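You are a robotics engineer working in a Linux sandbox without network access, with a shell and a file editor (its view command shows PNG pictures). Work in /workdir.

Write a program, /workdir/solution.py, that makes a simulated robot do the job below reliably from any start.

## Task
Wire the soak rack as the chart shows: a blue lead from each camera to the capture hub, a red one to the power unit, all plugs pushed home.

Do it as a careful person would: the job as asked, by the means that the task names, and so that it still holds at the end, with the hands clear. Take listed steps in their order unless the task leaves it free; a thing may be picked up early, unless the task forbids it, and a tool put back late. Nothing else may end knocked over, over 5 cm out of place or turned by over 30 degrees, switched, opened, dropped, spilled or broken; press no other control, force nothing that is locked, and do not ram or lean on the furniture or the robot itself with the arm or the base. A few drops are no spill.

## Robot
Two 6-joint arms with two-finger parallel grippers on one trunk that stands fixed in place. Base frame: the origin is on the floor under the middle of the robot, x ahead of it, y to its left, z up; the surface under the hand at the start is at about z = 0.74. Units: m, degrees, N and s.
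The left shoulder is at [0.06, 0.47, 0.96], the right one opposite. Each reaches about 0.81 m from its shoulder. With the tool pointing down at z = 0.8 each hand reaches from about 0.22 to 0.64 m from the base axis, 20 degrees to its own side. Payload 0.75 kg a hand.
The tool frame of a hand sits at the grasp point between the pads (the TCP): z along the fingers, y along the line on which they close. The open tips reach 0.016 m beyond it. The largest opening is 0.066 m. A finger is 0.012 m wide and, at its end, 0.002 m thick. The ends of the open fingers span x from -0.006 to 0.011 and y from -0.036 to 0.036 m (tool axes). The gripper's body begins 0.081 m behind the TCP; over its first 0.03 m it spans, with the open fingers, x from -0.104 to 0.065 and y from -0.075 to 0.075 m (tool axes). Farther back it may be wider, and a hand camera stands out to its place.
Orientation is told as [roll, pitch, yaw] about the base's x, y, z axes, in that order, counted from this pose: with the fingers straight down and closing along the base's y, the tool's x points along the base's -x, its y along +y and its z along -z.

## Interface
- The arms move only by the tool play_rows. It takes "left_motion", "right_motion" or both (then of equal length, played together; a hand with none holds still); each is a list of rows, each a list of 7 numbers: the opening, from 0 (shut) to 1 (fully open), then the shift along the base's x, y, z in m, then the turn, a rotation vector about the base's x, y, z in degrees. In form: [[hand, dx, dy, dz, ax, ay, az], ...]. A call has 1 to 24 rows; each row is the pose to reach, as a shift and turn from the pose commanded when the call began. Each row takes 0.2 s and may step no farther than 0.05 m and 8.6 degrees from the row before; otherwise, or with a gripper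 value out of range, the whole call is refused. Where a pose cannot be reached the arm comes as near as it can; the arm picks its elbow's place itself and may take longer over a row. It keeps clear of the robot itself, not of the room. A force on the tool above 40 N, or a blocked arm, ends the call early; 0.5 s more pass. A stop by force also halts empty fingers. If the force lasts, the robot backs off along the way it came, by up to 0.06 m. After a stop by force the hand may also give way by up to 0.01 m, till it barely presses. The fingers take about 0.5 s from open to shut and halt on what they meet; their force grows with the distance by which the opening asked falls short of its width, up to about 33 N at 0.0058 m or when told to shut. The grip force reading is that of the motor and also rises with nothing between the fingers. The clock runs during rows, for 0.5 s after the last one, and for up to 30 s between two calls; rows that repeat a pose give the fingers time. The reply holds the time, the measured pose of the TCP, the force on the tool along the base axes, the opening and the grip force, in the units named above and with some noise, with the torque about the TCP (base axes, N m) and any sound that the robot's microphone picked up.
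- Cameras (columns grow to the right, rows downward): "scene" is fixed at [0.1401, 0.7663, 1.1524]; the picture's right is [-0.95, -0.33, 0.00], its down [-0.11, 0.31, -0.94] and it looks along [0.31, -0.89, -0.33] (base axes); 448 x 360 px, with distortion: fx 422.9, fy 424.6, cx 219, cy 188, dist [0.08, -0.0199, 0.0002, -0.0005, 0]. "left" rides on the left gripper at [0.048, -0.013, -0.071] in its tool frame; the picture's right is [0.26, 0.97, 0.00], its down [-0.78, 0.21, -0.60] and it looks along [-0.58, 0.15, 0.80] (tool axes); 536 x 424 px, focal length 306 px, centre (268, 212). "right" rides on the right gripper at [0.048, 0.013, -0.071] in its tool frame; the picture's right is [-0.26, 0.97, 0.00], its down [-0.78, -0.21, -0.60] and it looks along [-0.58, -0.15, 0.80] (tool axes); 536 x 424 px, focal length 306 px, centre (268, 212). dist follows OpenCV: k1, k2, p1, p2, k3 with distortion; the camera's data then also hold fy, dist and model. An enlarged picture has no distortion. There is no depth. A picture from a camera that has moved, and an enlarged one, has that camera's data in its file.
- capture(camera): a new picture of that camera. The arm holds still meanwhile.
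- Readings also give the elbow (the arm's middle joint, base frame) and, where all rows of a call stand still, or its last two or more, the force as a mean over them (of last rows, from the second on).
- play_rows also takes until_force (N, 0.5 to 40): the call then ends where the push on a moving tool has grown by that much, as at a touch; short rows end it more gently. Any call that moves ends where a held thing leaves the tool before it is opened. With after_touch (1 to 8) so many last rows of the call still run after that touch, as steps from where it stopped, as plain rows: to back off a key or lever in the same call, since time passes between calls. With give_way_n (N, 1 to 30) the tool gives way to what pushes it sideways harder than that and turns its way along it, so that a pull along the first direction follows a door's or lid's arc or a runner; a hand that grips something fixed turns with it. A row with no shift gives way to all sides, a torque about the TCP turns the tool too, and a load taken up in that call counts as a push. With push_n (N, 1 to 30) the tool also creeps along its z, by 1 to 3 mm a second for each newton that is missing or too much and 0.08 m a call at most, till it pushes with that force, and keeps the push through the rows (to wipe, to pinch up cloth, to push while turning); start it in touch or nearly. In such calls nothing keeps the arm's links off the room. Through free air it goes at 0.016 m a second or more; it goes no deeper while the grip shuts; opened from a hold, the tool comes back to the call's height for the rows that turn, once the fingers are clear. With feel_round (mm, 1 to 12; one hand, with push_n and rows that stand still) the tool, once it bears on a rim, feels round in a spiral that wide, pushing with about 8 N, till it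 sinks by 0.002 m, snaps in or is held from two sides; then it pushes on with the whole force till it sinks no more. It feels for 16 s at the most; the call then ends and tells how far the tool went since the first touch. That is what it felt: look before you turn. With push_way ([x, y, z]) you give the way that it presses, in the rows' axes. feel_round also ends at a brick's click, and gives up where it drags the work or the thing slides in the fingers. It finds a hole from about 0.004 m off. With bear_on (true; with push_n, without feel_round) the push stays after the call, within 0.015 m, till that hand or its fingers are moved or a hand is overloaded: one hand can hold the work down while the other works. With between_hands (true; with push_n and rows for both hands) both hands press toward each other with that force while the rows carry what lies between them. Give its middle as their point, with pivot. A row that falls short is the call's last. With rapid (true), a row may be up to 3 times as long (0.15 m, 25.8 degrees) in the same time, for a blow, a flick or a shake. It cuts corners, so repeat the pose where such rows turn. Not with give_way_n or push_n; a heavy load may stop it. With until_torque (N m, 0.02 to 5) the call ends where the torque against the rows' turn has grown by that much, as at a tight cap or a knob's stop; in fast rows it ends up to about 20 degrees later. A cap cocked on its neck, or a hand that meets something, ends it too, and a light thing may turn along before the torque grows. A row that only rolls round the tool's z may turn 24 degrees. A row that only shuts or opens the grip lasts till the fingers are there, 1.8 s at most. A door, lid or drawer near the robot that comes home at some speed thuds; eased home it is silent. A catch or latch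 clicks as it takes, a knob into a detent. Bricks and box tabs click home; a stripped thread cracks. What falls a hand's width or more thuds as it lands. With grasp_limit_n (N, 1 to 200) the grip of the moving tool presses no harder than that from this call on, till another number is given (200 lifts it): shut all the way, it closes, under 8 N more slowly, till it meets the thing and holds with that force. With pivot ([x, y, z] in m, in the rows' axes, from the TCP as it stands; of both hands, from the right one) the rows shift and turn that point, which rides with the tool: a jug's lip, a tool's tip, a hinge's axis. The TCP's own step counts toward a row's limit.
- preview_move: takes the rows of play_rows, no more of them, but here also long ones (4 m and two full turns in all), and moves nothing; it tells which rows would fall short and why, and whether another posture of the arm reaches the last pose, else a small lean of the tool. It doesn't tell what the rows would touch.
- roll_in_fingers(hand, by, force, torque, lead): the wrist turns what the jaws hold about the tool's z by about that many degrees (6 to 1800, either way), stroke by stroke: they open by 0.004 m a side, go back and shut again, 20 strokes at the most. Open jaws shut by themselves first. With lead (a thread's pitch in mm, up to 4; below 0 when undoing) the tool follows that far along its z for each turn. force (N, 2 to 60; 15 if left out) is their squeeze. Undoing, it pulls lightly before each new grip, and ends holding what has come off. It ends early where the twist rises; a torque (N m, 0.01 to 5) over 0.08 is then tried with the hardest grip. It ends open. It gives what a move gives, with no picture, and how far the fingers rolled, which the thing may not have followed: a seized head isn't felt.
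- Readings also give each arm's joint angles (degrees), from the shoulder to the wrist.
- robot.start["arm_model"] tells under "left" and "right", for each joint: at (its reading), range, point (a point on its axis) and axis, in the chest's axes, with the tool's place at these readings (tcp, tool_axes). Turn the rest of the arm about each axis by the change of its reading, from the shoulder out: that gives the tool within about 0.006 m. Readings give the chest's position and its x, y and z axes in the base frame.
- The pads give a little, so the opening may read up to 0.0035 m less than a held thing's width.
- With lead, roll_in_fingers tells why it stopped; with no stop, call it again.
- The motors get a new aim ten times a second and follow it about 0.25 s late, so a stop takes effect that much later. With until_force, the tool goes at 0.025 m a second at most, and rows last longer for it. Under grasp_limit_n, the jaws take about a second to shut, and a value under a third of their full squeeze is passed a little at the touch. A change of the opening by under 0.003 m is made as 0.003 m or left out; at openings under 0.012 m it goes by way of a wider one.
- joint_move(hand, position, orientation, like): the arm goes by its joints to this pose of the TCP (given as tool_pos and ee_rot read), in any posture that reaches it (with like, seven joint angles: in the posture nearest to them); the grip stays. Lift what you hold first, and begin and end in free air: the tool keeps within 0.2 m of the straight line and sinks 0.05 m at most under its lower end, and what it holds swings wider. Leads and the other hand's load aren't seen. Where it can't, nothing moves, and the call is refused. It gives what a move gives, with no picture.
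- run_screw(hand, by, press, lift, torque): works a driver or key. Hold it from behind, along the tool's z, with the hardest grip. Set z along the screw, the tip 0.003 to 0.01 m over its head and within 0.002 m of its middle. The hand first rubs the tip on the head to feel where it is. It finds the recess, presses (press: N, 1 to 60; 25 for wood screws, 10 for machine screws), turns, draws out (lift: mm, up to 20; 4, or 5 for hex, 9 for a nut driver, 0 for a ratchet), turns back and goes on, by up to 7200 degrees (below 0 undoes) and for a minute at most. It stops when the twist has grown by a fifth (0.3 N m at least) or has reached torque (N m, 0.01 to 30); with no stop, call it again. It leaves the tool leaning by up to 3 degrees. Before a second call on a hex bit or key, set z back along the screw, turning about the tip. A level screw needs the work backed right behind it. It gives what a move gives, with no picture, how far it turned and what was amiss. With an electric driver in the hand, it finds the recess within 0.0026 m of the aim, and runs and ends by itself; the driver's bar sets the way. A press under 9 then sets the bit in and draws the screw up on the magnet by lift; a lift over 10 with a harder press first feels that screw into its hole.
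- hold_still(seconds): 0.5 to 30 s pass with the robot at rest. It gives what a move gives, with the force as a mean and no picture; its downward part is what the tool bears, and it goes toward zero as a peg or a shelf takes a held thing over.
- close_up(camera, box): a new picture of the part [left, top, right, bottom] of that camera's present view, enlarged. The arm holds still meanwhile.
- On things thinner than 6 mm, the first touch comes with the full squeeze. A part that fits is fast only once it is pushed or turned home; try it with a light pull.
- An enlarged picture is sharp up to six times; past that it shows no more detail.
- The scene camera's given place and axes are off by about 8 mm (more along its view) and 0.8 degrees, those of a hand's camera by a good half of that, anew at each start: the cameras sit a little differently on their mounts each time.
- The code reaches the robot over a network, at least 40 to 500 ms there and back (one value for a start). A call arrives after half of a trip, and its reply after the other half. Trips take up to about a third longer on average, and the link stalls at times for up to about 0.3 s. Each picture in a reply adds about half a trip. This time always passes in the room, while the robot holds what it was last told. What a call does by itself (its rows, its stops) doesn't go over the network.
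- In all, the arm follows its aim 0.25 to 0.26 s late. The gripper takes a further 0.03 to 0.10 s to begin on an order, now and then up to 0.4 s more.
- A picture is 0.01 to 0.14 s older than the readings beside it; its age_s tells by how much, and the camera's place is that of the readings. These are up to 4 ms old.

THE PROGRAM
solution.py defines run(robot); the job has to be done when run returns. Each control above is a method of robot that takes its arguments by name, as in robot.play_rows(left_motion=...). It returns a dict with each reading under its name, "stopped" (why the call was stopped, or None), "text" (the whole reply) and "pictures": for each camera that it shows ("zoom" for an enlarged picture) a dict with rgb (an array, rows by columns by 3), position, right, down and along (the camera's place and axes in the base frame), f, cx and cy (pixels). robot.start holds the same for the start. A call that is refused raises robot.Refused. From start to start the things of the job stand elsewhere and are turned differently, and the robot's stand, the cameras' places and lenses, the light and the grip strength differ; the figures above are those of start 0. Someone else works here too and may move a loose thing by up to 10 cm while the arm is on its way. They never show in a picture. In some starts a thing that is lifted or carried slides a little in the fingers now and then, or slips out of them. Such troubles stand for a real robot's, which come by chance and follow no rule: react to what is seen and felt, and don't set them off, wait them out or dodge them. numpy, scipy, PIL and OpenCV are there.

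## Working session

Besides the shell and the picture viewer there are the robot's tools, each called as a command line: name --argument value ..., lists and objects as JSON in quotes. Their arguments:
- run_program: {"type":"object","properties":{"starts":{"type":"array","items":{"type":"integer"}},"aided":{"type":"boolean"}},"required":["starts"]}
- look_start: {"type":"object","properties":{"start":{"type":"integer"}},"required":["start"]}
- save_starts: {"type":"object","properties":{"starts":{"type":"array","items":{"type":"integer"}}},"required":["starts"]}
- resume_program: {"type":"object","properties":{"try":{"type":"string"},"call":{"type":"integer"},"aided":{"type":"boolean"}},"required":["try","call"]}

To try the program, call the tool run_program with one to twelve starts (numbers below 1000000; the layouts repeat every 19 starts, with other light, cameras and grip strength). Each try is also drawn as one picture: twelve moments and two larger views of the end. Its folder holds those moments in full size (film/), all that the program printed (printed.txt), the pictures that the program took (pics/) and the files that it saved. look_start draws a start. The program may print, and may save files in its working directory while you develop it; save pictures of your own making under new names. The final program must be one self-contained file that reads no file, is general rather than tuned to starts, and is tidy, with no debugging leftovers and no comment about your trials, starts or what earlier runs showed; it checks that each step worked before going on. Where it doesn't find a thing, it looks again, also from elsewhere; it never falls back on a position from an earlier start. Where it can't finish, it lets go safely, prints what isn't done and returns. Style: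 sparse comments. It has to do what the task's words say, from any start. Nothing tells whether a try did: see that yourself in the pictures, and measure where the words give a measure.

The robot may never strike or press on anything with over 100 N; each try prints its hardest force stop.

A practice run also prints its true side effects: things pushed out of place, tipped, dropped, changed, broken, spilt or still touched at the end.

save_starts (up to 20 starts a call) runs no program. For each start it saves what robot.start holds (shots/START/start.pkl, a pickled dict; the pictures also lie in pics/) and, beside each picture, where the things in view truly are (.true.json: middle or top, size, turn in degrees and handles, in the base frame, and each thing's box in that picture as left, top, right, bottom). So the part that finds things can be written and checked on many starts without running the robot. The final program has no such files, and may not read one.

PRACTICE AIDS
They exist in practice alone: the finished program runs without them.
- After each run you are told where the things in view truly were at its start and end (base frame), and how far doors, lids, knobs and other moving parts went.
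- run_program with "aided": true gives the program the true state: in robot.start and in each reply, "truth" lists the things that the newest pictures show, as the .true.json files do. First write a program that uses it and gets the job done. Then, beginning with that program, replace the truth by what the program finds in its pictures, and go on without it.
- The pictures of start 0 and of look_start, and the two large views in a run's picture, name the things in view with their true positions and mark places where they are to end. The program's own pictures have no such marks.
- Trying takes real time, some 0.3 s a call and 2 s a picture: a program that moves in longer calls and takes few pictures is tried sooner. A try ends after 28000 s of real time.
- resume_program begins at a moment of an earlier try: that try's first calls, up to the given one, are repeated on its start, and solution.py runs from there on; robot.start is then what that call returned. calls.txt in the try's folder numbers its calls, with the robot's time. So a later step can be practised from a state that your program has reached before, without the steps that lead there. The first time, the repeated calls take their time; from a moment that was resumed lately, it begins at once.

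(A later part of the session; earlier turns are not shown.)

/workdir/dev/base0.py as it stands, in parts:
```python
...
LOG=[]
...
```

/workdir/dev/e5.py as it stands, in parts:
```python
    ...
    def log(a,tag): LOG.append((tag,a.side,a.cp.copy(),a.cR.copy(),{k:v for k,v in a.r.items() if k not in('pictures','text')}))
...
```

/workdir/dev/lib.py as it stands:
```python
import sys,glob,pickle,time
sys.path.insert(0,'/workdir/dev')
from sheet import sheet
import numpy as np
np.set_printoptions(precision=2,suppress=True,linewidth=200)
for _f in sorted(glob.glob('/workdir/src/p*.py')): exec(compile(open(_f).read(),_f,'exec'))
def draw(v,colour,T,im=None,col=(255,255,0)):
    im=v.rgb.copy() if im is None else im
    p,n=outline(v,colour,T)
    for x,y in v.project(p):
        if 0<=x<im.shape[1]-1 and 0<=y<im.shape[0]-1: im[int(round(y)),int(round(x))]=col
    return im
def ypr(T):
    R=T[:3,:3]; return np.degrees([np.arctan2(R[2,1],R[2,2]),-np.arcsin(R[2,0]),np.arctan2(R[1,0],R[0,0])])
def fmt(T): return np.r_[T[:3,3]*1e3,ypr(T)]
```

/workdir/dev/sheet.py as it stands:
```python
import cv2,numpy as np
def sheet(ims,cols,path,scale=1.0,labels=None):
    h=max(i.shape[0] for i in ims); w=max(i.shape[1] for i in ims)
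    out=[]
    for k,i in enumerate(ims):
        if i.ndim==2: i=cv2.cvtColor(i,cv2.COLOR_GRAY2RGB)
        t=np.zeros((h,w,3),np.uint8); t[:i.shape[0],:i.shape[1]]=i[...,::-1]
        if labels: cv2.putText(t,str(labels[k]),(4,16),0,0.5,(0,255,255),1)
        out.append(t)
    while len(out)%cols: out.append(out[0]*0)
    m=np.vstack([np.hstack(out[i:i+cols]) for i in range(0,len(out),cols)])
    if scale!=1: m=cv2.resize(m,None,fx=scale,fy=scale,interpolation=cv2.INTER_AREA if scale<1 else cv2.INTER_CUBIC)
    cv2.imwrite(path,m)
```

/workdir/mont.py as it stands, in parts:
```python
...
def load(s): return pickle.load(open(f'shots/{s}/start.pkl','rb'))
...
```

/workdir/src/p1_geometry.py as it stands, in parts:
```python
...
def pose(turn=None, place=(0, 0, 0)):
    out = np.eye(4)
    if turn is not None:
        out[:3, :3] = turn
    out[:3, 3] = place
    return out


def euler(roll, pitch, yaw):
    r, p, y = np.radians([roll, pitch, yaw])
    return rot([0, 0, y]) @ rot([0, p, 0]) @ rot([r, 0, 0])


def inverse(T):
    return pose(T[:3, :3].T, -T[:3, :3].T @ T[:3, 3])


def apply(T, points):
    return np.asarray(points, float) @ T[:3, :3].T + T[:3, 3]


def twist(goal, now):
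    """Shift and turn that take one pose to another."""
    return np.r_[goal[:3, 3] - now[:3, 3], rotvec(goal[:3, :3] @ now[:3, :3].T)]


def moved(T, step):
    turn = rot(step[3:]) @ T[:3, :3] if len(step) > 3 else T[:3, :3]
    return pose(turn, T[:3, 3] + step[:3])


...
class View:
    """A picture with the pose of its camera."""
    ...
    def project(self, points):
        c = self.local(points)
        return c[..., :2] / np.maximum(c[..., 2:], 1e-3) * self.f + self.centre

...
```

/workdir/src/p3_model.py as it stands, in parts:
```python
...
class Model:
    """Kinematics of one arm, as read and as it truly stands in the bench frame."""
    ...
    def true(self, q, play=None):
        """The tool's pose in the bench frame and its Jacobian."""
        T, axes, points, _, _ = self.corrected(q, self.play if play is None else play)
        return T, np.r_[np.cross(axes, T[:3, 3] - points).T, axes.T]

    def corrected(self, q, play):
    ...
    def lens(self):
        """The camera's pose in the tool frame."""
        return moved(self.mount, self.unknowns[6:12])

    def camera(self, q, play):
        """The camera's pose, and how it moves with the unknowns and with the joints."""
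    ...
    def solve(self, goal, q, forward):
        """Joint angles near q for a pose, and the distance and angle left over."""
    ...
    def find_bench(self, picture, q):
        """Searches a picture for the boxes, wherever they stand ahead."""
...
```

```bash
cd /workdir; cat > dev/t5.py <<'E'
from lib import *
for s in (0,1):
    st=pickle.load(open(f'shots/{s}/start.pkl','rb')); LOG=pickle.load(open(f'runs/009_start{s}/log.pkl','rb'))
    for side in('left','right')[s:s+1]:
        M=Model(st,side); R00=euler(*st[side+'_ee_rot'])@DOWN; rows=[]; last=None
        for tag,sd,cp,cR,r in LOG:
            if sd!=side: continue
            q0=np.radians(r[side+'_joint angles'])[JOINTS]
            q,_=M.solve(pose(euler(*r[side+'_ee_rot'])@DOWN,r[side+'_tool_pos']),q0,M.read)
            u,_=M.solve(pose(cR@R00.T@DOWN,cp),q,M.read)
            if tag in('push','back','far'): print(tag,np.array(r[side+'_tool_pos'])*1e3,(np.array(r[side+'_tool_pos'])-cp)*1e3,np.degrees(u-q),np.degrees(q0),r[side+'_ft_force'])
E
python3 dev/t5.py; python3 - <<'E'
import pickle
st=pickle.load(open('/workdir/shots/0/start.pkl','rb')); print(st['arm_model']['left']); print(st['text'][:1500])
E
```

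```text
far [467.7 198.  834.7] [-2.3 -2.   4.7] [-0.39  0.47  0.61 -1.95 -1.53  1.64] [ 41.3  25.7 105.3 -38.5  31.3  71.6] [2.1, -2.3, 3.2]
far [466.8  22.8 828.6] [-3.2  2.8 -1.4] [-0.12  0.27 -0.62 -0.16 -0.53  1.  ] [ 55.5  48.4  63.7 -30.5  53.8  69.7] [-9.4, 11.9, 1.9]
far [488.8 171.4 789.5] [ -1.2   1.4 -10.5] [-0.15 -1.7   1.27 -1.08 -1.6   1.29] [ 42.3  36.4  96.  -39.6  31.9  73.2] [10.2, -9.1, -6.0]
push [488.2 172.3 789.1] [ -5.8   2.3 -10.9] [-0.33 -1.12  0.11 -0.87 -1.06  1.03] [ 42.1  36.3  96.2 -39.3  31.6  72.6] [-0.5, 0.9, -4.3]
push [492.  173.  791.3] [-6.   3.  -8.7] [-0.26 -0.66 -0.32 -0.63 -0.81  0.9 ] [ 41.7  36.3  95.8 -38.8  31.6  71.6] [-3.4, 4.2, -1.9]
push [496.6 172.6 794.6] [-5.4  2.6 -5.4] [-0.21 -0.24 -0.4  -0.75 -0.76  1.06] [ 41.3  36.3  95.1 -38.3  31.6  70.8] [-5.7, 5.8, -0.9]
push [502.5 171.8 799.3] [-3.5  1.8 -0.7] [-0.12  0.25 -0.41 -0.6  -0.56  1.  ] [ 40.9  36.3  94.1 -37.7  31.7  69.8] [-9.4, 7.9, 2.8]
push [505.8 171.5 799.2] [-4.2  1.5 -0.8] [-0.19  0.31 -0.54 -0.51 -0.49  0.75] [ 40.6  36.6  93.4 -37.3  31.8  69.1] [-9.4, 7.9, 2.9]
push [509.5 172.1 799.5] [-4.5  2.1 -0.5] [-0.15  0.44 -0.73 -0.45 -0.43  0.71] [ 40.3  36.9  92.7 -36.8  31.9  68.3] [-9.3, 8.0, 1.8]
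push [512.6 171.6 798.8] [-5.4  1.6 -1.2] [-0.28  0.39 -0.81 -0.23 -0.44  0.45] [ 40.1  37.4  91.9 -36.4  32.1  67.6] [-9.8, 7.5, 2.3]
push [517.4 171.9 798.6] [-4.6  1.9 -1.4] [-0.17  0.33 -0.74 -0.3  -0.35  0.53] [ 39.7  37.9  91.  -35.8  32.3  66.7] [-9.6, 8.5, 2.5]
push [521.4 171.8 798.7] [-4.6  1.8 -1.3] [-0.17  0.3  -0.62 -0.5  -0.52  0.81] [ 39.4  38.4  89.9 -35.2  32.6  65.6] [-9.6, 8.2, 3.0]
push [522.2 171.6 799.2] [-7.8  0.1 -1.8] [-0.56  0.4  -0.85 -0.46 -0.77  0.57] [ 39.3  38.5  89.5 -34.6  33.   64.8] [-12.8, 9.5, 4.6]
push [522.4 171.5 799.3] [-11.6  -1.5  -2.7] [-0.94  0.5  -1.1  -0.72 -1.08  0.59] [ 39.2  38.6  89.1 -33.7  33.5  63.8] [-19.0, 11.7, 7.0]
push [522.7 171.4 799.3] [-15.3  -3.1  -3.7] [-1.33  0.6  -1.41 -0.75 -1.31  0.38] [ 39.2  38.8  88.6 -33.   34.   62.9] [-23.6, 13.5, 9.5]
push [523.  171.4 799.3] [-19.   -4.6  -4.7] [-1.72  0.66 -1.61 -0.88 -1.73  0.29] [ 39.1  38.9  88.2 -32.3  34.6  61.9] [-28.9, 17.0, 12.3]
back [523.  171.4 799.2] [-13.   -4.6  -4.8] [-1.34 -0.07 -0.27 -1.25 -2.02  0.85] [ 39.2  38.9  88.3 -32.8  34.5  62.7] [-8.6, 0.4, 11.4]
back [522.5 171.5 799.2] [-7.5 -4.5 -4.8] [-0.93 -0.49  0.31 -0.99 -1.34  1.05] [ 39.2  38.6  89.1 -33.8  33.4  63.7] [2.2, -5.8, 3.2]
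back [521.  177.1 795. ] [-3.   1.1 -9. ] [-0.18 -1.12  0.53 -0.67 -1.01  0.95] [ 38.9  38.6  90.3 -34.9  32.7  65.1] [9.6, -7.7, -3.5]
back [514.  178.7 792.5] [ -4.    2.7 -11.5] [-0.1  -1.27  0.33 -0.79 -0.98  1.01] [ 39.3  38.   91.8 -35.7  32.4  66.4] [11.2, -10.4, -6.9]
back [508.4 178.8 793.1] [ -3.6   2.8 -10.9] [-0.07 -1.21  0.3  -0.75 -0.89  1.1 ] [ 39.8  37.3  93.2 -36.6  32.   67.7] [10.9, -10.1, -5.8]
far [ 462.7 -203.5  831.5] [-7.3 -3.5  1.5] [-0.16  1.03 -0.99 -1.8  -0.87  1.71] [ 41.1  25.1 107.  -38.7  30.5  71.7] [-5.0, -5.4, 3.1]
far [465.5 -25.4 827. ] [-4.5 -5.4 -3. ] [ 0.02  0.91 -2.17 -0.09  0.56  0.01] [ 55.4  47.8  65.2 -30.6  52.8  70.7] [-7.2, -11.1, 1.6]
far [ 485.7 -175.4  791.4] [-4.3 -5.4 -8.6] [ 0.15 -0.72 -0.02 -1.7  -1.09  1.73] [ 42.   35.5  97.2 -39.   31.5  72.7] [8.5, 8.2, -5.3]
push [ 486.5 -174.6  792.1] [-7.5 -4.6 -7.9] [-0.14 -0.28 -0.75 -1.22 -0.75  1.4 ] [ 41.9  35.4  97.1 -38.8  31.3  72. ] [-2.4, -2.0, -2.9]
push [ 491.9 -173.5  796.3] [-6.1 -3.5 -3.7] [-0.11  0.16 -0.73 -1.17 -0.65  1.27] [ 41.5  35.4  96.2 -38.2  31.3  71.2] [-3.2, -2.8, 0.9]
push [ 496.5 -173.9  799.2] [-5.5 -3.9 -0.8] [-0.03  0.6  -0.99 -0.93 -0.48  1.36] [ 41.1  35.4  95.6 -38.1  31.3  70.4] [-5.2, -5.1, 2.2]
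push [ 500.9 -172.7  800.7] [-5.1 -2.7  0.7] [-0.07  0.73 -0.97 -0.85 -0.32  1.22] [ 40.8  35.7  94.8 -37.6  31.3  69.6] [-7.2, -7.1, 2.6]
push [ 503.9 -172.4  800.7] [-6.1 -2.4  0.7] [-0.18  0.82 -1.14 -0.71 -0.31  0.98] [ 40.6  36.1  94.1 -37.1  31.5  68.9] [-7.4, -6.5, 1.7]
push [ 509.1 -173.   801. ] [-4.9 -3.   1. ] [-0.    0.8  -1.03 -0.88 -0.26  1.39] [ 40.1  36.5  93.1 -36.5  31.6  67.7] [-7.5, -7.7, 2.0]
push [ 513.1 -173.1  800.3] [-4.9 -3.1  0.3] [-0.01  0.71 -1.03 -0.74 -0.25  1.16] [ 39.8  37.1  92.2 -36.   31.8  66.9] [-8.2, -7.8, 2.4]
push [ 517.5 -173.6  799.8] [-4.5 -3.6 -0.2] [ 0.07  0.65 -1.05 -0.69 -0.16  1.16] [ 39.4  37.6  91.3 -35.5  32.   66.1] [-8.1, -6.8, 2.7]
push [ 521.3 -173.6  800. ] [-4.7 -3.6  0. ] [ 0.08  0.72 -1.13 -0.7  -0.1   1.25] [ 39.1  38.   90.4 -34.9  32.3  65.1] [-7.5, -7.9, 2.4]
push [ 524.8 -174.   800.1] [-5.2 -2.5 -0.9] [-0.08  0.56 -1.03 -0.54 -0.18  0.87] [ 38.8  38.3  89.7 -34.4  32.4  64.4] [-8.7, -7.4, 2.8]
push [ 528.9 -175.8  801.3] [-5.1 -2.8 -0.7] [-0.04  0.6  -1.07 -0.54 -0.17  0.92] [ 38.3  38.5  89.1 -33.8  32.6  63.3] [-8.4, -6.5, 2.1]
push [ 532.6 -176.9  802.5] [-5.4 -2.4 -0.5] [-0.1   0.63 -1.07 -0.52 -0.22  0.86] [ 37.9  38.8  88.3 -33.3  32.8  62.4] [-9.6, -7.3, 2.6]
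push [ 535.5 -177.   803.5] [-6.5 -1.  -0.5] [-0.24  0.7  -1.21 -0.56 -0.06  0.92] [ 37.7  38.9  87.7 -32.6  33.   61.3] [-8.5, -7.1, 2.6]
push [ 538.2 -176.2  804.5] [-7.8  1.3 -0.5] [-0.53  0.63 -1.04 -0.67 -0.33  0.79] [ 37.5  39.2  86.9 -31.9  33.3  60.4] [-9.0, -6.8, 1.9]
push [ 541.4 -175.4  805.1] [-8.6  3.6 -0.9] [-0.72  0.56 -0.98 -0.78 -0.18  0.97] [ 37.3  39.5  86.1 -31.3  33.4  59.3] [-10.1, -6.5, 1.4]
push [ 544.2 -174.6  805.7] [-9.8  5.9 -1.3] [-1.    0.47 -0.91 -0.67 -0.25  0.72] [ 37.1  39.9  85.3 -30.6  33.7  58.4] [-11.0, -6.1, 3.4]
push [ 547.1 -173.8  806.4] [-10.9   8.2  -1.6] [-1.2   0.42 -0.83 -0.92 -0.25  0.93] [ 36.9  40.2  84.4 -30.   33.9  57.4] [-11.9, -5.3, 2.4]
back [ 547.2 -174.   806.4] [-4.8  8.  -1.6] [-0.85 -0.33  0.52 -1.02 -0.54  1.49] [ 37.   40.2  84.6 -30.6  33.8  58. ] [8.3, 9.8, 0.9]
back [ 541.5 -175.1  804.1] [-4.5  6.9 -3.9] [-0.73 -0.56  0.48 -1.   -0.34  1.59] [ 37.3  39.6  86.2 -31.6  33.1  59.3] [12.2, 11.8, -1.8]
back [ 534.  -176.7  802.3] [-6.   5.3 -5.7] [-0.72 -0.54  0.09 -0.86 -0.28  1.38] [ 37.7  38.9  88.  -32.4  32.7  60.6] [12.0, 10.9, -3.9]
back [ 528.8 -178.3  801.4] [-5.2  3.7 -6.6] [-0.56 -0.68  0.18 -0.9  -0.39  1.72] [ 38.   38.3  89.4 -33.2  32.3  61.6] [11.4, 11.6, -4.1]
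back [ 522.6 -185.5  796. ] [ -5.4  -3.5 -12. ] [ 0.01 -1.01 -0.21 -1.03 -0.55  1.42] [ 37.8  37.9  91.2 -33.9  32.2  63.1] [10.7, 7.9, -6.3]
{'at': [51.28, 13.08, 0.0, 85.22, -0.1, 82.65, 51.04], 'range': [[-175.0, 175.0], [-104.0, 70.0], [0.0, 0.0], [2.0, 178.0], [-175.0, 175.0], [-105.0, 126.0], [-175.0, 175.0]], 'point': [[0.06, 0.47, -0.048], [0.06, 0.47, 0.0], [0.06, 0.47, 0.0], [0.1388, 0.3718, 0.2787], [0.2625, 0.2174, 0.2499], [0.3244, 0.1401, 0.2354], [0.3235, 0.1416, 0.1307]], 'axis': [[0.0, 0.0, -1.0], [0.7802, 0.6255, 0.0], [0.0, 0.0, 0.0], [0.7802, 0.6255, 0.0], [-0.6189, 0.7721, 0.1443], [0.7804, 0.6253, 0.0018], [0.009, -0.014, 0.9999]], 'slides': [False, False, False, False, False, False, False], 'tcp': [0.3227, 0.1429, 0.0357], 'tool_axes': [[-1.0, 0.0037, 0.0083], [0.0038, 0.9999, 0.014], [-0.0082, 0.014, -0.9999]]}
time: 0.0
left_tool_pos: [0.3228, 0.1431, 0.9957]
left_ee_rot: [0.8, 0.5, -0.2]
left_ft_force: [-0.3, 0.6, -0.5]
left_torque: [0.02, 0.0, 0.02]
left_opening: 0.0661
left_grasp_force: 0.0
left_joint angles: [51.3, 13.1, 0.0, 85.2, -0.1, 82.7, 51.0]
left_elbow: [0.1388, 0.3722, 1.2391]
right_tool_pos: [0.3643, -0.2039, 1.0514]
right_ee_rot: [-0.6, 0.5, 0.2]
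right_ft_force: [0.1, -0.1, -0.6]
right_torque: [0.05, 0.0, -0.06]
right_opening: 0.0661
right_grasp_force: 0.1
right_joint angles: [41.2, 9.2, 0.0, 79.9, -0.1, 91.7, 41.0]
right_elbow: [0.14, -0.3999, 1.247]
chest position: [-0.0001, 0.0, 0.9599]
chest axes: [[1.0, 0.0004, 0.0], [-0.0004, 1.0, 0.0], [0.0, 0.0, 1.0]]
```

```bash
cd /workdir; cat > src/p5_arm.py <<'E'
# Moving an arm

FULL_OPENING = 0.066
STIFFNESS = 1.3 * np.array([43, 265, 227, 78, 37, 10.4])
UNITS = np.array([1, 1, 1] + [180 / np.pi] * 3)


class Failed(Exception):
    """A step did not work."""


def tool(place, pitch=0, yaw=0, roll=0):
    """A tool pose; a pitch below zero leans the fingers toward the rack."""
    return pose(euler(roll, 0, yaw) @ euler(0, pitch, 0) @ DOWN, place)


class Arm:
    """Drives the soft joints to poses in the bench frame, allowing for sag and friction."""

    def __init__(self, robot, side):
        self.robot, self.side = robot, side
        self.sign = 1 if side == "left" else -1
        self.model = Model(robot.start, side)
        self.grip = 1.0
        self.note(robot.start)
        self.rest = self.q.copy()
        self.relax()

    def note(self, reply):
        self.reply = reply
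        read = pose(euler(*self.reading("ee_rot")) @ DOWN, self.reading("tool_pos"))
        self.q, _ = self.model.solve(read, np.radians(self.reading("joint angles"))[JOINTS],
                                     self.model.read)

    def reading(self, name):
        return self.reply[f"{self.side}_{name}"]

    def relax(self):
        self.aim = self.q.copy()
        self.way, self.load = np.zeros((2, 6))
        self.bias = -self.lag(self.q, self.way)

    @property
    def T(self):
        return self.model.true(self.q)[0]

    def lag(self, q, way):
        """How far the joints trail their aims when they move that way."""
        shoulder, elbow, wrist = self.model.corrected(q, 0)[3]
        friction = np.array([0.07, 0.1 * shoulder, 0.42, 0.18, 0.2, 0.22])
        return np.radians(way * friction + [0, -0.25 * shoulder, -0.4 * elbow, 0, 1.5 * wrist, 0])

    def ease(self, goal):
        """Degrees by which a pose stays clear of joint limits, full stretch and a straight wrist."""
        q, error = self.model.solve(goal, self.rest, self.model.true)
        d = np.degrees(q)
        room = np.degrees(np.abs(self.model.limits - q[:, None])).min()
        return -90 if error > 1e-4 else min(room, (d[2] - 20) / 2, d[4] * np.cos(q[3]))

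    def play(self, aims):
        for k in range(0, len(aims), 24):
            first = self.model.read(self.aim)[0]
            rows = [[self.grip, *(twist(self.model.read(u)[0], first) * UNITS).tolist()]
                    for u in aims[k:k + 24]]
            self.aim = aims[k:k + 24][-1]
            self.note(self.robot.play_rows(**{f"{self.side}_motion": rows}))
            if self.reply["stopped"]:
                self.relax()
                raise Failed(f"the {self.side} arm was stopped: {self.reply['stopped']}")

    def route(self, goals, pace):
        """Joint angles for each row of a straight path through the goals, with a soft end."""
        path, times, last = [self.q], [0], self.T
        for goal in goals:
            whole = twist(goal, last)
            count = int(max(norm(whole[:3]) / 0.015, norm(whole[3:]) / 0.06)) + 1
            for share in np.arange(1, count + 1) / count:
                q, error = self.model.solve(moved(last, whole * share), path[-1], self.model.true)
                if error > 0.004:
                    raise Failed(f"a pose is out of the {self.side} arm's reach")
                times.append(times[-1] + max(norm(whole[:3]) / count / pace, 1e-6,
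                                             norm(whole[3:]) / count / 0.08,
                                             np.abs(q - path[-1]).max() / 0.1))
                path.append(q)
            last = goal
        count = int(np.ceil(times[-1])) + (4 if times[-1] > 1 else 1)
        speeds = np.minimum(np.minimum(np.arange(1, count + 1) / 2, np.arange(count, 0, -1) / 5), 1)
        at = np.cumsum(speeds) / speeds.sum() * times[-1]
        return np.array([np.interp(at, times, joint) for joint in np.transpose(path)]).T

    def go(self, *goals, pace=0.025, push=None):
        """Moves through the goals. Push is a force on the rack and the point where it acts."""
        path = self.route(goals, pace)
        T, J = self.model.true(path[-1])
        load = np.zeros(6)
        if push is not None:
            force = np.array([push[0], 0, 0])
            load = J.T @ np.r_[force, np.cross(push[1] - T[:3, 3], force)] / STIFFNESS
        extra = int(np.abs(load - self.load).max() / 0.02) + 1 - len(path)
        path = np.vstack([path, *[path[-1]] * extra])
        aims, last, start = [], self.q, self.T
        for k, q in enumerate(path, 1):
            turning = np.abs(q - last) > 5e-4
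            self.way = np.where(turning, np.sign(q - last), self.way)
            last = np.where(turning, q, last)
            aims.append(q + self.lag(q, self.way) + self.bias
                        + self.load + (load - self.load) * k / len(path))
        self.load = load
        self.play(self.thinned(aims))
        error = twist(goals[-1], self.T)
        miss = error * [push is None, 1, 1, 1, 1, 1]
        gain = 0.4 if norm(twist(T, start)[:3]) > 0.03 else 0.7
        self.bias += gain * np.clip(np.linalg.solve(J.T @ J + 1e-4 * np.eye(6), J.T @ miss), -0.03, 0.03)
        return error

    def thinned(self, aims):
        """The aims, with more put in wherever a row would be too long."""
        out = [self.aim]
        for aim in aims:
            step = twist(self.model.read(aim)[0], self.model.read(out[-1])[0])
            count = int(max(norm(step[:3]) / 0.045, norm(step[3:]) / 0.125)) + 1
            out.extend(np.linspace(out[-1], aim, count + 1)[1:])
        return out[1:]

    def settle(self, goal, within=0.001, tries=4):
        for _ in range(tries):
            error = twist(goal, self.T)
            if norm(error[:3]) < within and norm(error[3:]) < 20 * within:
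                return
            self.go(goal, pace=0.005)

    def set_opening(self, width, rows=4):
        self.grip = float(min(1, width / FULL_OPENING))
        self.play([self.aim] * rows)

    def look(self):
        self.play([self.aim])
        picture = self.robot.capture(camera=self.side)["pictures"][self.side]
        self.view = self.model.view(picture, self.q)
        self.view.hidden = self.finger_hulls()
        return self.view

    def zoom(self, point, factor=3):
        """An enlarged picture around a point; look() comes first."""
        half = self.view.size / 2 / factor
        middle = np.clip(self.view.project(point), half, self.view.size - half)
        box = [int(v) for v in (*(middle - half), *(middle + half))]
        picture = self.robot.close_up(camera=self.side, box=box)["pictures"]["zoom"]
        view = View(picture, self.view.T)
        view.hidden = self.view.hidden
        return view

    def finger_hulls(self):
        finger = np.array([[x, y, z] for z, xs, ys in ((0.018, (-0.004, 0.011), (-0.002, 0.005)),
                                                       (-0.045, (-0.025, 0.032), (-0.004, 0.036)))
                           for x in xs for y in ys]) + [0, self.reading("opening") / 2, 0]
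        return [apply(self.view.T @ inverse(self.model.lens()), finger * [1, s, 1]) for s in (1, -1)]


E
cat > dev/dbg.py <<'E'
import pickle, time
np.set_printoptions(precision=2,suppress=True,linewidth=220)
def ypr(T):
    R=T[:3,:3]; return np.degrees([np.arctan2(R[2,1],R[2,2]),-np.arcsin(R[2,0]),np.arctan2(R[1,0],R[0,0])])
def fmt(T): return np.r_[T[:3,3]*1e3,ypr(T)]
def mm(e): return np.asarray(e)*[1e3,1e3,1e3,57.3,57.3,57.3]
def pack(v): return dict(rgb=v.rgb,f=v.f,cx=v.centre[0]+.5,cy=v.centre[1]+.5,T=v.T,hidden=getattr(v,'hidden',[]),labels=getattr(v,'labels',-1))
OUT=[]
def keep(tag,v,**kw): OUT.append((tag,pack(v),kw)); return v
def dump(): pickle.dump(OUT,open('out.pkl','wb'))
E
cat >> dev/lib.py <<'E'
exec(open('/workdir/dev/dbg.py').read())
def unpack(d):
    v=View(d,d['T']); v.hidden=d['hidden']; v.labels=d['labels']; return v
def load(run): return [(t,unpack(d),kw) for t,d,kw in pickle.load(open(f'/workdir/runs/{run}/out.pkl','rb'))]
E
cat > dev/e6.py <<'E'
def run(robot):
    A=[Arm(robot,s) for s in('left','right')]
    try:
        for a in A:
            a.go(tool([0.30,a.sign*0.40,1.0]))
        for a in A:
            s=a.sign
            print(mm(a.go(tool([0.38,s*0.15,0.93]))))
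            a.play([a.aim]); p=robot.capture(camera=a.side)['pictures'][a.side]
            t=time.process_time(); print('bench',a.model.find_bench(p,a.q),a.model.bench[:3,3],time.process_time()-t)
            keep('first',a.look())
            for P,pitch,yaw,roll in [([-0.13,0.12,0.13],-15,-35,0),([-0.10,0.15,0.10],-20,0,20),([-0.11,0.20,0.12],-10,-10,-25),([-0.10,0.22,0.10],-5,35,0),
                    ([-0.03,0.28,0.20],15,0,0),([-0.11,0.30,0.20],15,0,0),([-0.21,0.28,0.20],15,0,0),([-0.21,0.10,0.20],15,0,0),([-0.12,0.10,0.20],10,0,0),([-0.06,0.12,0.20],0,0,0)]:
                g=tool(np.array(P)*[1,s,1],pitch,yaw*s,roll*s); e=a.model.spread
                ease=a.ease(g)
                if ease<2: print('skip',P,ease); continue
                err=a.go(g); v=keep('survey' if P[2]>.19 else 'cal',a.look())
                C,H,J=a.model.camera(a.q,0); H=H.copy(); H[:,6:12]=0; H[:3]+=np.cross(H[3:].T,a.T[:3,3]-C[:3,3]).T
                print(P,round(ease),mm(err),v.labels,'tcp sd',mm(np.sqrt(np.diag(H@a.model.spread@H.T))),a.reply['time'])
            for pitch in(-30,-42):
                g=tool([-0.10,s*0.10,0.22],pitch,-s*15); print('chart',a.ease(g))
                if a.ease(g)>2: a.go(g); keep('chart',a.look())
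            u=a.model.unknowns; print('dq',np.degrees(u[:6]),'mt',u[6:9]*1e3,np.degrees(u[9:12]),'b',(u[12:15]+a.model.bench[:3,3])*1e3)
            a.go(tool([-0.22,s*0.42,0.26]))
    finally: dump()
E
cat > mk.sh <<'E'
#!/bin/sh
cd /workdir; cat src/p*.py "$@" > solution.py; python3 -c "import ast;ast.parse(open('solution.py').read())"
E
chmod +x mk.sh; ./mk.sh dev/dbg.py dev/e6.py
```

```text
(no output)
```

run_program --starts '[0,1,4,14]' --aided true

```text
start 0: the program ran to its end; ended at 160 s after 80 calls; force stops 0; side effects: none; picture: runs/010_start0/film.png
truly, at the start (base frame, m): data lead middle [0.278, 0.262, 0.742]; data plug middle [0.39, 0.294, 0.745], turned -85.0 degrees; data plug middle [0.393, 0.246, 0.745], turned -86.0 degrees; data lead middle [0.304, 0.198, 0.743]; data plug middle [0.42, 0.201, 0.745], turned -100.0 degrees; data plug middle [0.412, 0.154, 0.745], turned -101.0 degrees; data lead middle [0.298, 0.092, 0.742]; data plug middle [0.414, 0.105, 0.745], turned -96.0 degrees; data plug middle [0.409, 0.057, 0.745], turned -96.0 degrees; data lead middle [0.352, -0.014, 0.742]; data plug middle [0.464, 0.018, 0.745], turned -86.0 degrees; data plug middle [0.467, -0.03, 0.745], turned -86.0 degrees; power lead middle [0.311, -0.1, 0.742]; power plug middle [0.426, -0.081, 0.746], turned -92.0 degrees; power plug middle [0.424, -0.128, 0.746], turned -92.0 degrees; power lead middle [0.289, -0.199, 0.742]
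truly, at the end (base frame, m): data lead middle [0.278, 0.262, 0.742]; data plug middle [0.39, 0.294, 0.745], turned -85.0 degrees; data plug middle [0.393, 0.246, 0.745], turned -86.0 degrees; data lead middle [0.304, 0.198, 0.743]; data plug middle [0.42, 0.201, 0.745], turned -100.0 degrees; data plug middle [0.412, 0.154, 0.745], turned -101.0 degrees; data lead middle [0.298, 0.092, 0.742]; data plug middle [0.414, 0.105, 0.745], turned -96.0 degrees; data plug middle [0.409, 0.057, 0.745], turned -96.0 degrees; data lead middle [0.352, -0.014, 0.742]; data plug middle [0.464, 0.018, 0.745], turned -86.0 degrees; data plug middle [0.467, -0.03, 0.745], turned -86.0 degrees; power lead middle [0.311, -0.1, 0.742]; power plug middle [0.426, -0.081, 0.746], turned -92.0 degrees; power plug middle [0.424, -0.128, 0.746], turned -92.0 degrees; power lead middle [0.289, -0.199, 0.742]
[ 1.7 -1.3  0.1 -0.2  0.2 -0.2]
bench True [-0.54  0.05 -0.74] 2.5472177809999996
[-0.13, 0.12, 0.13] 31 [ 0.66 -3.34  0.33 -0.14 -0.7   0.24] 16 tcp sd [2.38 2.95 4.58 0.42 0.46 0.47] 23.0
[-0.1, 0.15, 0.1] 23 [ 1.03  0.3  -0.12  0.3   0.55  0.79] 12 tcp sd [1.81 1.63 2.42 0.39 0.38 0.48] 28.7
[-0.11, 0.2, 0.12] 33 [ 0.35  1.98  2.98 -0.06 -0.61 -0.15] 16 tcp sd [1.55 1.23 1.75 0.23 0.35 0.43] 35.1
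[-0.1, 0.22, 0.1] 32 [ 1.21 -0.81 -1.13 -0.13  0.66  0.02] 6 tcp sd [0.93 0.99 1.6  0.21 0.23 0.47] 41.6
[-0.03, 0.28, 0.2] 12 [-1.53  0.2  -0.6   0.85 -0.24 -0.29] 3 tcp sd [1.18 1.26 1.84 0.3  0.25 0.46] 47.6
[-0.11, 0.3, 0.2] 29 [-3.12  0.52  1.05  0.08 -0.1  -0.01] 5 tcp sd [1.04 0.97 1.64 0.27 0.24 0.45] 52.8
[-0.21, 0.28, 0.2] 40 [-1.94  1.08  0.53  0.1   0.06  0.19] 14 tcp sd [0.94 0.87 1.48 0.25 0.23 0.45] 57.7
[-0.21, 0.1, 0.2] 18 [-0.18 -0.77 -1.35  0.01  0.28  0.08] 18 tcp sd [0.94 0.84 1.31 0.23 0.19 0.45] 63.3
skip [-0.12, 0.1, 0.2] -1.4974887906026542
skip [-0.06, 0.12, 0.2] -90
chart 26.80748637136204
chart 32.22323888411888
dq [-0.1  -0.07 -0.26  0.2   0.46  4.19] mt [ 0.61 -3.33  3.83] [-0.08  0.15 -0.05] b [-534.28   58.17 -741.84]
[ 1.2  2.6 -0.6  0.2  0.3  0.2]
bench True [-0.6  -0.   -0.74] 2.909590143
[-0.13, 0.12, 0.13] 42 [ 4.53  1.05  0.43 -0.23 -0.92 -0.17] 15 tcp sd [2.23 2.44 4.35 0.39 0.41 0.47] 95.2
[-0.1, 0.15, 0.1] 38 [ 0.32  0.53 -0.17 -0.39  0.57 -0.86] 13 tcp sd [1.69 1.28 1.96 0.35 0.34 0.46] 101.3
[-0.11, 0.2, 0.12] 35 [ 2.74 -0.13  2.09 -0.4  -0.67 -0.13] 15 tcp sd [1.3  1.13 1.58 0.22 0.34 0.42] 107.8
[-0.1, 0.22, 0.1] 42 [-0.24  0.38 -1.01  0.4   0.63 -0.21] 8 tcp sd [0.86 0.79 1.41 0.18 0.21 0.46] 114.5
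[-0.03, 0.28, 0.2] 22 [-1.97 -1.4  -0.88 -0.69  0.67  0.39] 3 tcp sd [1.07 0.98 1.53 0.27 0.24 0.45] 120.3
[-0.11, 0.3, 0.2] 36 [-3.01 -0.59  0.88 -0.21 -0.25  0.08] 5 tcp sd [0.98 0.8  1.4  0.25 0.23 0.45] 125.1
[-0.21, 0.28, 0.2] 46 [-0.25 -0.12 -0.95  0.17 -0.17  0.41] 14 tcp sd [0.96 0.74 1.39 0.23 0.22 0.45] 129.8
[-0.21, 0.1, 0.2] 34 [-0.98  0.92 -0.85  0.27  0.24  0.19] 22 tcp sd [0.85 0.74 1.16 0.22 0.18 0.45] 135.1
[-0.12, 0.1, 0.2] 25 [ 0.73  0.16 -0.19  0.12  0.3  -0.43] 9 tcp sd [0.81 0.73 1.13 0.19 0.18 0.45] 139.8
[-0.06, 0.12, 0.2] 23 [ 0.39 -0.96 -0.95 -0.06  0.11 -0.33] 9 tcp sd [0.78 0.74 1.08 0.16 0.18 0.46] 144.3
chart 39.62938485677154
chart 23.37587908404365
dq [-0.59  0.06  0.29  3.63 -0.67  4.39] mt [ 1.98  4.11 -4.12] [0.16 0.05 0.05] b [-527.34   52.03 -737.72]

start 1: the program ran to its end; ended at 123 s after 86 calls; force stops 0; side effects: none; picture: runs/010_start1/film.png
truly, at the start (base frame, m): data lead middle [0.308, 0.276, 0.742]; data plug middle [0.397, 0.351, 0.745], turned -62.0 degrees; data plug middle [0.419, 0.308, 0.745], turned -62.0 degrees; data lead middle [0.307, 0.203, 0.744]; data plug middle [0.42, 0.239, 0.745], turned -80.0 degrees; data plug middle [0.42, 0.194, 0.745], turned -84.0 degrees; data lead middle [0.336, 0.153, 0.743]; data plug middle [0.453, 0.15, 0.745], turned -101.0 degrees; data plug middle [0.44, 0.103, 0.745], turned -104.0 degrees; data lead middle [0.345, 0.025, 0.742]; data plug middle [0.457, 0.055, 0.745], turned -87.0 degrees; data plug middle [0.46, 0.007, 0.745], turned -87.0 degrees; power lead middle [0.307, -0.053, 0.742]; power plug middle [0.422, -0.035, 0.746], turned -93.0 degrees; power plug middle [0.419, -0.083, 0.746], turned -93.0 degrees; power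 lead middle [0.366, -0.118, 0.742]
truly, at the end (base frame, m): data lead middle [0.308, 0.276, 0.742]; data plug middle [0.397, 0.351, 0.745], turned -62.0 degrees; data plug middle [0.419, 0.308, 0.745], turned -62.0 degrees; data lead middle [0.307, 0.203, 0.744]; data plug middle [0.42, 0.239, 0.745], turned -80.0 degrees; data plug middle [0.42, 0.194, 0.745], turned -84.0 degrees; data lead middle [0.336, 0.153, 0.743]; data plug middle [0.453, 0.15, 0.745], turned -101.0 degrees; data plug middle [0.44, 0.103, 0.745], turned -104.0 degrees; data lead middle [0.345, 0.025, 0.742]; data plug middle [0.457, 0.055, 0.745], turned -87.0 degrees; data plug middle [0.46, 0.007, 0.745], turned -87.0 degrees; power lead middle [0.307, -0.053, 0.742]; power plug middle [0.422, -0.035, 0.746], turned -93.0 degrees; power plug middle [0.419, -0.083, 0.746], turned -93.0 degrees; power lead middle [0.366, -0.118, 0.742]
9 -1.8   0.45 -0.21 -0.75  0.44] 14 tcp sd [2.63 2.65 4.39 0.43 0.45 0.47] 19.7
[-0.1, 0.15, 0.1] 30 [ 0.49 -0.52 -0.72  0.59  0.63  0.69] 11 tcp sd [1.88 1.49 2.23 0.38 0.38 0.49] 24.1
[-0.11, 0.2, 0.12] 29 [ 3.22  0.34  2.89 -0.1  -1.05  0.3 ] 13 tcp sd [1.51 1.19 2.03 0.24 0.38 0.44] 29.2
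[-0.1, 0.22, 0.1] 38 [-0.11 -0.72 -1.48 -0.33  0.84  0.15] 6 tcp sd [0.92 0.98 1.85 0.2  0.25 0.47] 34.4
[-0.03, 0.28, 0.2] 20 [-1.54  3.03  0.26  0.84 -0.16 -0.2 ] 4 tcp sd [1.18 1.26 1.86 0.29 0.27 0.46] 38.7
[-0.11, 0.3, 0.2] 34 [-2.61  0.07  1.76  0.46 -0.32 -0.41] 6 tcp sd [1.09 0.98 1.8  0.27 0.26 0.45] 42.2
[-0.21, 0.28, 0.2] 44 [-0.78 -0.34  1.19  0.19 -0.03 -0.27] 14 tcp sd [0.99 0.86 1.73 0.24 0.24 0.45] 45.5
[-0.21, 0.1, 0.2] 27 [-0.22  0.45 -1.88 -0.05  0.72  0.04] 17 tcp sd [0.93 0.84 1.45 0.23 0.2  0.45] 49.4
[-0.12, 0.1, 0.2] 17 [ 1.71 -0.16 -0.82  0.1  -0.    0.22] 9 tcp sd [0.88 0.87 1.38 0.2  0.2  0.46] 52.5
[-0.06, 0.12, 0.2] 15 [ 1.01  0.91 -0.69 -0.12 -0.13  0.46] 8 tcp sd [0.84 0.88 1.31 0.17 0.19 0.46] 55.4
chart 33.68739103529141
chart 27.95479059515984
dq [-0.03  0.01  0.22 -0.63  2.24  0.34] mt [ 2.82 -2.7  -8.4 ] [0.04 0.16 0.01] b [-526.4     7.52 -739.06]
[ 2.2  1.8 -0.  -0.2  0.3  0.4]
bench True [-0.54 -0.   -0.74] 0.14425158199999988
[-0.13, 0.12, 0.13] 38 [ 4.31  1.56  1.79  0.02 -1.   -0.24] 18 tcp sd [2.37 2.41 4.42 0.41 0.41 0.46] 76.2
[-0.1, 0.15, 0.1] 32 [-0.04 -0.97 -0.89 -0.66  0.66 -0.76] 15 tcp sd [1.72 1.41 2.19 0.38 0.34 0.46] 80.5
[-0.11, 0.2, 0.12] 33 [ 2.24 -0.28  2.35 -0.04 -0.91 -0.29] 15 tcp sd [1.43 1.14 1.74 0.23 0.36 0.43] 85.6
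[-0.1, 0.22, 0.1] 38 [-1.26  0.43 -1.51  0.53  0.84  0.22] 10 tcp sd [0.89 0.81 1.57 0.19 0.21 0.46] 90.8
[-0.03, 0.28, 0.2] 19 [-1.56 -2.14 -0.21 -0.85  0.05 -0.06] 5 tcp sd [1.11 0.99 1.59 0.27 0.24 0.45] 95.3
[-0.11, 0.3, 0.2] 33 [-1.98  0.44  1.42 -0.45 -0.09  0.14] 8 tcp sd [1.01 0.76 1.54 0.25 0.22 0.45] 98.8
[-0.21, 0.28, 0.2] 44 [ 0.08 -0.   -0.48 -0.32 -0.29  0.3 ] 14 tcp sd [0.93 0.69 1.47 0.22 0.22 0.45] 102.2
[-0.21, 0.1, 0.2] 28 [ 0.43 -0.7  -0.48  0.03  0.66  0.03] 22 tcp sd [0.83 0.69 1.19 0.21 0.18 0.45] 106.0
[-0.12, 0.1, 0.2] 18 [ 0.65 -0.01  0.15  0.17  0.09 -0.19] 9 tcp sd [0.79 0.72 1.16 0.19 0.18 0.45] 109.2
[-0.06, 0.12, 0.2] 16 [ 0.33 -1.5   0.34  0.1  -0.03 -0.34] 6 tcp sd [0.77 0.75 1.13 0.15 0.18 0.46] 112.0
chart 35.02157231414821
chart 30.019024319386514
dq [ 0.32  0.01 -0.27 -2.29 -0.97 -0.71] mt [-5.52 -2.58 10.8 ] [-0.28  0.26 -0.  ] b [-539.52   13.96 -742.62]

start 4: the program ran to its end; ended at 129 s after 80 calls; force stops 0; side effects: none; picture: runs/010_start4/film.png
truly, at the start (base frame, m): data lead middle [0.365, 0.395, 0.744]; data plug middle [0.476, 0.441, 0.745], turned -81.0 degrees; data plug middle [0.477, 0.392, 0.745], turned -77.0 degrees; data lead middle [0.353, 0.372, 0.743]; data plug middle [0.467, 0.347, 0.745], turned -112.0 degrees; data plug middle [0.447, 0.304, 0.745], turned -114.0 degrees; data lead middle [0.308, 0.222, 0.743]; data plug middle [0.423, 0.242, 0.745], turned -91.0 degrees; data plug middle [0.42, 0.196, 0.745], turned -93.0 degrees; data lead middle [0.329, 0.162, 0.743]; data plug middle [0.444, 0.152, 0.745], turned -105.0 degrees; data plug middle [0.432, 0.106, 0.745], turned -108.0 degrees; power lead middle [0.371, 0.03, 0.742]; power plug middle [0.482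, 0.065, 0.746], turned -85.0 degrees; power plug middle [0.487, 0.017, 0.746], turned -85.0 degrees; power lead middle [0.302, -0.019, 0.745]
truly, at the end (base frame, m): data lead middle [0.365, 0.395, 0.744]; data plug middle [0.476, 0.441, 0.745], turned -81.0 degrees; data plug middle [0.477, 0.392, 0.745], turned -77.0 degrees; data lead middle [0.353, 0.372, 0.743]; data plug middle [0.467, 0.347, 0.745], turned -112.0 degrees; data plug middle [0.447, 0.304, 0.745], turned -114.0 degrees; data lead middle [0.308, 0.222, 0.743]; data plug middle [0.423, 0.242, 0.745], turned -91.0 degrees; data plug middle [0.42, 0.196, 0.745], turned -93.0 degrees; data lead middle [0.329, 0.162, 0.743]; data plug middle [0.444, 0.152, 0.745], turned -105.0 degrees; data plug middle [0.432, 0.106, 0.745], turned -108.0 degrees; power lead middle [0.371, 0.03, 0.742]; power plug middle [0.482, 0.065, 0.746], turned -85.0 degrees; power plug middle [0.487, 0.017, 0.746], turned -85.0 degrees; power lead middle [0.302, -0.019, 0.745]
[-0.6 -3.8  0.1  0.   0.3  0. ]
bench True [-0.54 -0.15 -0.74] 2.666770815
[-0.13, 0.12, 0.13] 39 [ 4.05 -1.2   2.37 -0.06 -0.92 -0.09] 14 tcp sd [2.74 2.8  4.41 0.37 0.41 0.47] 20.7
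[-0.1, 0.15, 0.1] 41 [ 0.65 -0.74 -1.88  0.12  0.32  0.33] 9 tcp sd [2.29 1.85 2.75 0.37 0.36 0.5 ] 25.6
[-0.11, 0.2, 0.12] 32 [ 3.39  1.66  0.23  0.08 -0.34 -0.19] 16 tcp sd [1.39 1.35 1.94 0.24 0.35 0.43] 31.2
[-0.1, 0.22, 0.1] 44 [-0.86 -1.94  0.32 -0.76  0.41  0.02] 6 tcp sd [0.92 0.97 1.8  0.2  0.23 0.47] 36.9
[-0.03, 0.28, 0.2] 25 [-1.    1.85 -1.09  0.86  0.33  0.04] 3 tcp sd [1.2  1.16 1.76 0.28 0.26 0.45] 41.5
[-0.11, 0.3, 0.2] 37 [-1.95 -0.1   0.61  0.28  0.    0.15] 5 tcp sd [1.07 0.98 1.69 0.25 0.24 0.45] 45.1
[-0.21, 0.28, 0.2] 47 [-1.14 -0.29  0.02 -0.04 -0.1  -0.54] 14 tcp sd [1.   0.87 1.61 0.23 0.24 0.45] 48.7
[-0.21, 0.1, 0.2] 37 [-1.45  0.   -1.59  0.07  0.41 -0.14] 17 tcp sd [0.89 0.84 1.38 0.23 0.19 0.45] 52.9
[-0.12, 0.1, 0.2] 29 [ 1.53  1.15 -0.8  -0.21  0.5   0.25] 9 tcp sd [0.85 0.84 1.32 0.2  0.19 0.45] 56.3
[-0.06, 0.12, 0.2] 27 [ 0.12  0.42 -0.58 -0.15  0.04  0.43] 11 tcp sd [0.81 0.87 1.26 0.16 0.19 0.46] 59.5
chart 39.05057942347344
chart 22.273113266672585
dq [-0.07  0.13  0.04 -2.33  0.36  1.21] mt [ 3.84 -4.81 -3.85] [-0.09 -0.17  0.  ] b [-534.08  -98.65 -738.28]
[ 1.6  2.5  0.4 -0.  -0.3  0.4]
bench True [-0.54 -0.05 -0.74] 2.5980491930000005
[-0.13, 0.12, 0.13] 26 [ 0.62  1.56 -0.1  -0.11 -0.27 -0.49] 20 tcp sd [2.67 3.47 4.55 0.44 0.47 0.47] 84.6
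[-0.1, 0.15, 0.1] 17 [ 0.27 -1.27 -1.14 -0.59  0.85 -0.69] 14 tcp sd [1.83 1.73 2.52 0.39 0.37 0.47] 89.0
[-0.11, 0.2, 0.12] 34 [ 3.18 -0.19  3.23  0.12 -0.99 -0.17] 15 tcp sd [1.64 1.25 1.75 0.24 0.37 0.43] 94.0
[-0.1, 0.22, 0.1] 29 [-0.8   0.84 -1.65  0.62  0.99  0.16] 9 tcp sd [0.89 0.88 1.58 0.22 0.22 0.46] 99.3
[-0.03, 0.28, 0.2] 7 [-0.68 -1.88 -1.17 -0.78  0.17  0.22] 4 tcp sd [1.1  1.15 1.73 0.28 0.23 0.46] 104.1
[-0.11, 0.3, 0.2] 27 [-1.9  -0.02  1.4  -0.51 -0.26  0.29] 7 tcp sd [0.99 0.85 1.54 0.27 0.23 0.45] 108.1
[-0.21, 0.28, 0.2] 37 [-2.03 -2.21  0.43 -0.16 -0.33  0.26] 14 tcp sd [0.9  0.78 1.45 0.24 0.22 0.45] 111.7
[-0.21, 0.1, 0.2] 11 [ 0.84 -0.63 -1.39  0.06  0.62  0.  ] 21 tcp sd [0.91 0.77 1.26 0.23 0.18 0.45] 116.3
skip [-0.12, 0.1, 0.2] -90
skip [-0.06, 0.12, 0.2] -90
chart 21.87452977331026
chart 27.79855513034746
dq [-0.43 -0.03  0.12  1.    0.9  -2.63] mt [-0.59  0.02  6.27] [-0.03 -0.04 -0.05] b [-531.68  -90.05 -740.07]

start 14: the program ran to its end; ended at 132 s after 80 calls; force stops 0; side effects: none; picture: runs/010_start14/film.png
truly, at the start (base frame, m): data lead middle [0.379, 0.209, 0.742]; data plug middle [0.492, 0.236, 0.745], turned -88.0 degrees; data plug middle [0.493, 0.188, 0.745], turned -88.0 degrees; data lead middle [0.31, 0.084, 0.742]; data plug middle [0.388, 0.167, 0.745], turned -67.0 degrees; data plug middle [0.42, 0.128, 0.745], turned -59.0 degrees; data lead middle [0.309, 0.056, 0.745]; data plug middle [0.427, 0.07, 0.745], turned -96.0 degrees; data plug middle [0.417, 0.022, 0.745], turned -93.0 degrees; data lead middle [0.335, -0.049, 0.742]; data plug middle [0.446, -0.014, 0.745], turned -84.0 degrees; data plug middle [0.45, -0.062, 0.745], turned -84.0 degrees; power lead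 middle [0.373, -0.123, 0.742]; power plug middle [0.488, -0.136, 0.746], turned -108.0 degrees; power plug middle [0.473, -0.182, 0.746], turned -108.0 degrees; power lead middle [0.263, -0.199, 0.742]
truly, at the end (base frame, m): data lead middle [0.379, 0.209, 0.742]; data plug middle [0.492, 0.236, 0.745], turned -88.0 degrees; data plug middle [0.493, 0.188, 0.745], turned -88.0 degrees; data lead middle [0.31, 0.084, 0.742]; data plug middle [0.388, 0.167, 0.745], turned -67.0 degrees; data plug middle [0.42, 0.128, 0.745], turned -59.0 degrees; data lead middle [0.309, 0.056, 0.745]; data plug middle [0.427, 0.07, 0.745], turned -96.0 degrees; data plug middle [0.417, 0.022, 0.745], turned -93.0 degrees; data lead middle [0.335, -0.049, 0.742]; data plug middle [0.446, -0.014, 0.745], turned -84.0 degrees; data plug middle [0.45, -0.062, 0.745], turned -84.0 degrees; power lead middle [0.373, -0.123, 0.742]; power plug middle [0.488, -0.136, 0.746], turned -108.0 degrees; power lead middle [0.263, -0.199, 0.742]; power lead middle [0.334, -0.306, 0.742]
[ 2.4 -2.1  0.2  0.  -0.2 -0.3]
bench True [-0.6   0.05 -0.74] 2.67861571
[-0.13, 0.12, 0.13] 24 [ 1.72 -2.2  -0.07  0.05 -0.37 -0.04] 18 tcp sd [2.62 3.73 4.66 0.44 0.49 0.47] 20.5
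[-0.1, 0.15, 0.1] 12 [ 1.3   0.27 -0.31  0.68  0.39  0.66] 13 tcp sd [1.97 1.92 2.9  0.4  0.39 0.49] 25.2
[-0.11, 0.2, 0.12] 35 [ 3.92 -0.15  6.84 -0.58 -0.89  0.36] 16 tcp sd [1.73 1.29 2.03 0.25 0.37 0.44] 30.4
[-0.1, 0.22, 0.1] 27 [-0.81 -0.99 -1.25 -0.37  0.9   0.09] 8 tcp sd [0.93 0.91 1.77 0.23 0.24 0.46] 35.8
[-0.03, 0.28, 0.2] 2 [ 0.02  0.43 -0.43  0.85  0.01  0.01] 4 tcp sd [1.16 1.22 1.91 0.29 0.25 0.47] 40.8
[-0.11, 0.3, 0.2] 25 [-3.76  1.21  1.97 -0.02 -0.42 -0.22] 7 tcp sd [1.02 0.9  1.67 0.27 0.24 0.45] 45.0
[-0.21, 0.28, 0.2] 35 [-2.33  1.92  0.05  0.21 -0.23 -0.27] 14 tcp sd [0.92 0.82 1.56 0.25 0.23 0.45] 48.9
[-0.21, 0.1, 0.2] 5 [ 1.52 -0.02 -2.49  0.2   0.31  0.08] 19 tcp sd [0.94 0.82 1.33 0.23 0.18 0.45] 53.7
skip [-0.12, 0.1, 0.2] -90
skip [-0.06, 0.12, 0.2] -90
chart 18.54873207044551
chart 25.06468234557915
dq [-0.5  -0.02 -0.15 -1.76  0.38  0.27] mt [-2.01 -0.62  1.76] [0.2  0.12 0.  ] b [-542.41   99.29 -741.46]
[ 0.1  2.7 -1.8 -0.1  0.   0.2]
bench True [-0.54  0.1  -0.74] 3.090541816
[-0.13, 0.12, 0.13] 40 [ 4.59  1.1   2.97 -0.05 -1.05 -0.29] 16 tcp sd [2.53 3.   4.37 0.35 0.41 0.47] 80.2
[-0.1, 0.15, 0.1] 42 [-0.29 -0.22 -1.72 -0.52  0.76 -0.54] 14 tcp sd [1.84 1.4  2.19 0.35 0.33 0.45] 85.1
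[-0.11, 0.2, 0.12] 37 [ 3.89 -0.29  1.44 -0.12 -0.66 -0.1 ] 14 tcp sd [1.3  1.11 1.65 0.22 0.34 0.43] 90.9
[-0.1, 0.22, 0.1] 44 [-0.63  0.73 -1.66  0.41  0.45  0.1 ] 10 tcp sd [0.88 0.73 1.51 0.18 0.21 0.46] 96.6
[-0.03, 0.28, 0.2] 23 [-2.81 -1.69 -1.37 -0.37  0.63  0.05] 4 tcp sd [1.06 0.89 1.47 0.26 0.24 0.45] 101.2
[-0.11, 0.3, 0.2] 36 [-1.71 -0.56  2.61 -0.25 -0.05  0.1 ] 7 tcp sd [0.96 0.74 1.43 0.24 0.22 0.45] 104.8
[-0.21, 0.28, 0.2] 45 [-1.16  1.1  -0.22 -0.16 -0.38  0.39] 14 tcp sd [0.94 0.69 1.46 0.22 0.22 0.45] 108.4
[-0.21, 0.1, 0.2] 38 [-1.04  0.58 -1.16 -0.    0.44 -0.12] 22 tcp sd [0.8  0.7  1.21 0.21 0.18 0.45] 112.7
[-0.12, 0.1, 0.2] 29 [ 0.03 -1.92 -1.31 -0.06  0.2  -0.42] 9 tcp sd [0.76 0.69 1.17 0.19 0.18 0.45] 116.1
[-0.06, 0.12, 0.2] 27 [-0.55 -1.82 -0.31 -0.18  0.5  -0.3 ] 5 tcp sd [0.74 0.7  1.15 0.15 0.18 0.46] 119.4
chart 39.64883811166411
chart 21.665139429490274
dq [-0.37  0.08  0.25  2.98 -2.01  1.25] mt [-4.05  2.68 -4.26] [-0.01 -0.07 -0.  ] b [-534.99  101.76 -738.01]
```

```bash
cd /workdir; cat > dev/c2.py <<'E'
from lib import *
O=load('010_start14'); ims=[];lab=[]
for t,v,kw in O:
    if t in('survey',):
        im=v.rgb.copy()
        for h in v.hidden: cv2.polylines(im,[cv2.convexHull(v.project(h).astype(np.int32))],True,(255,255,0))
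        ims.append(im[::-1,::-1]); lab.append(t)
ims=ims[:4]+ims[-4:]
for s in (0,1,4,14):
    c=[v.rgb[::-1,::-1] for t,v,kw in load(f'010_start{s}') if t=='chart']; ims+=c[:2] if s in(0,4) else c[2:]
sheet(ims,4,'v/a.png',0.8)
E
python3 dev/c2.py
```

```text
(no output)
```

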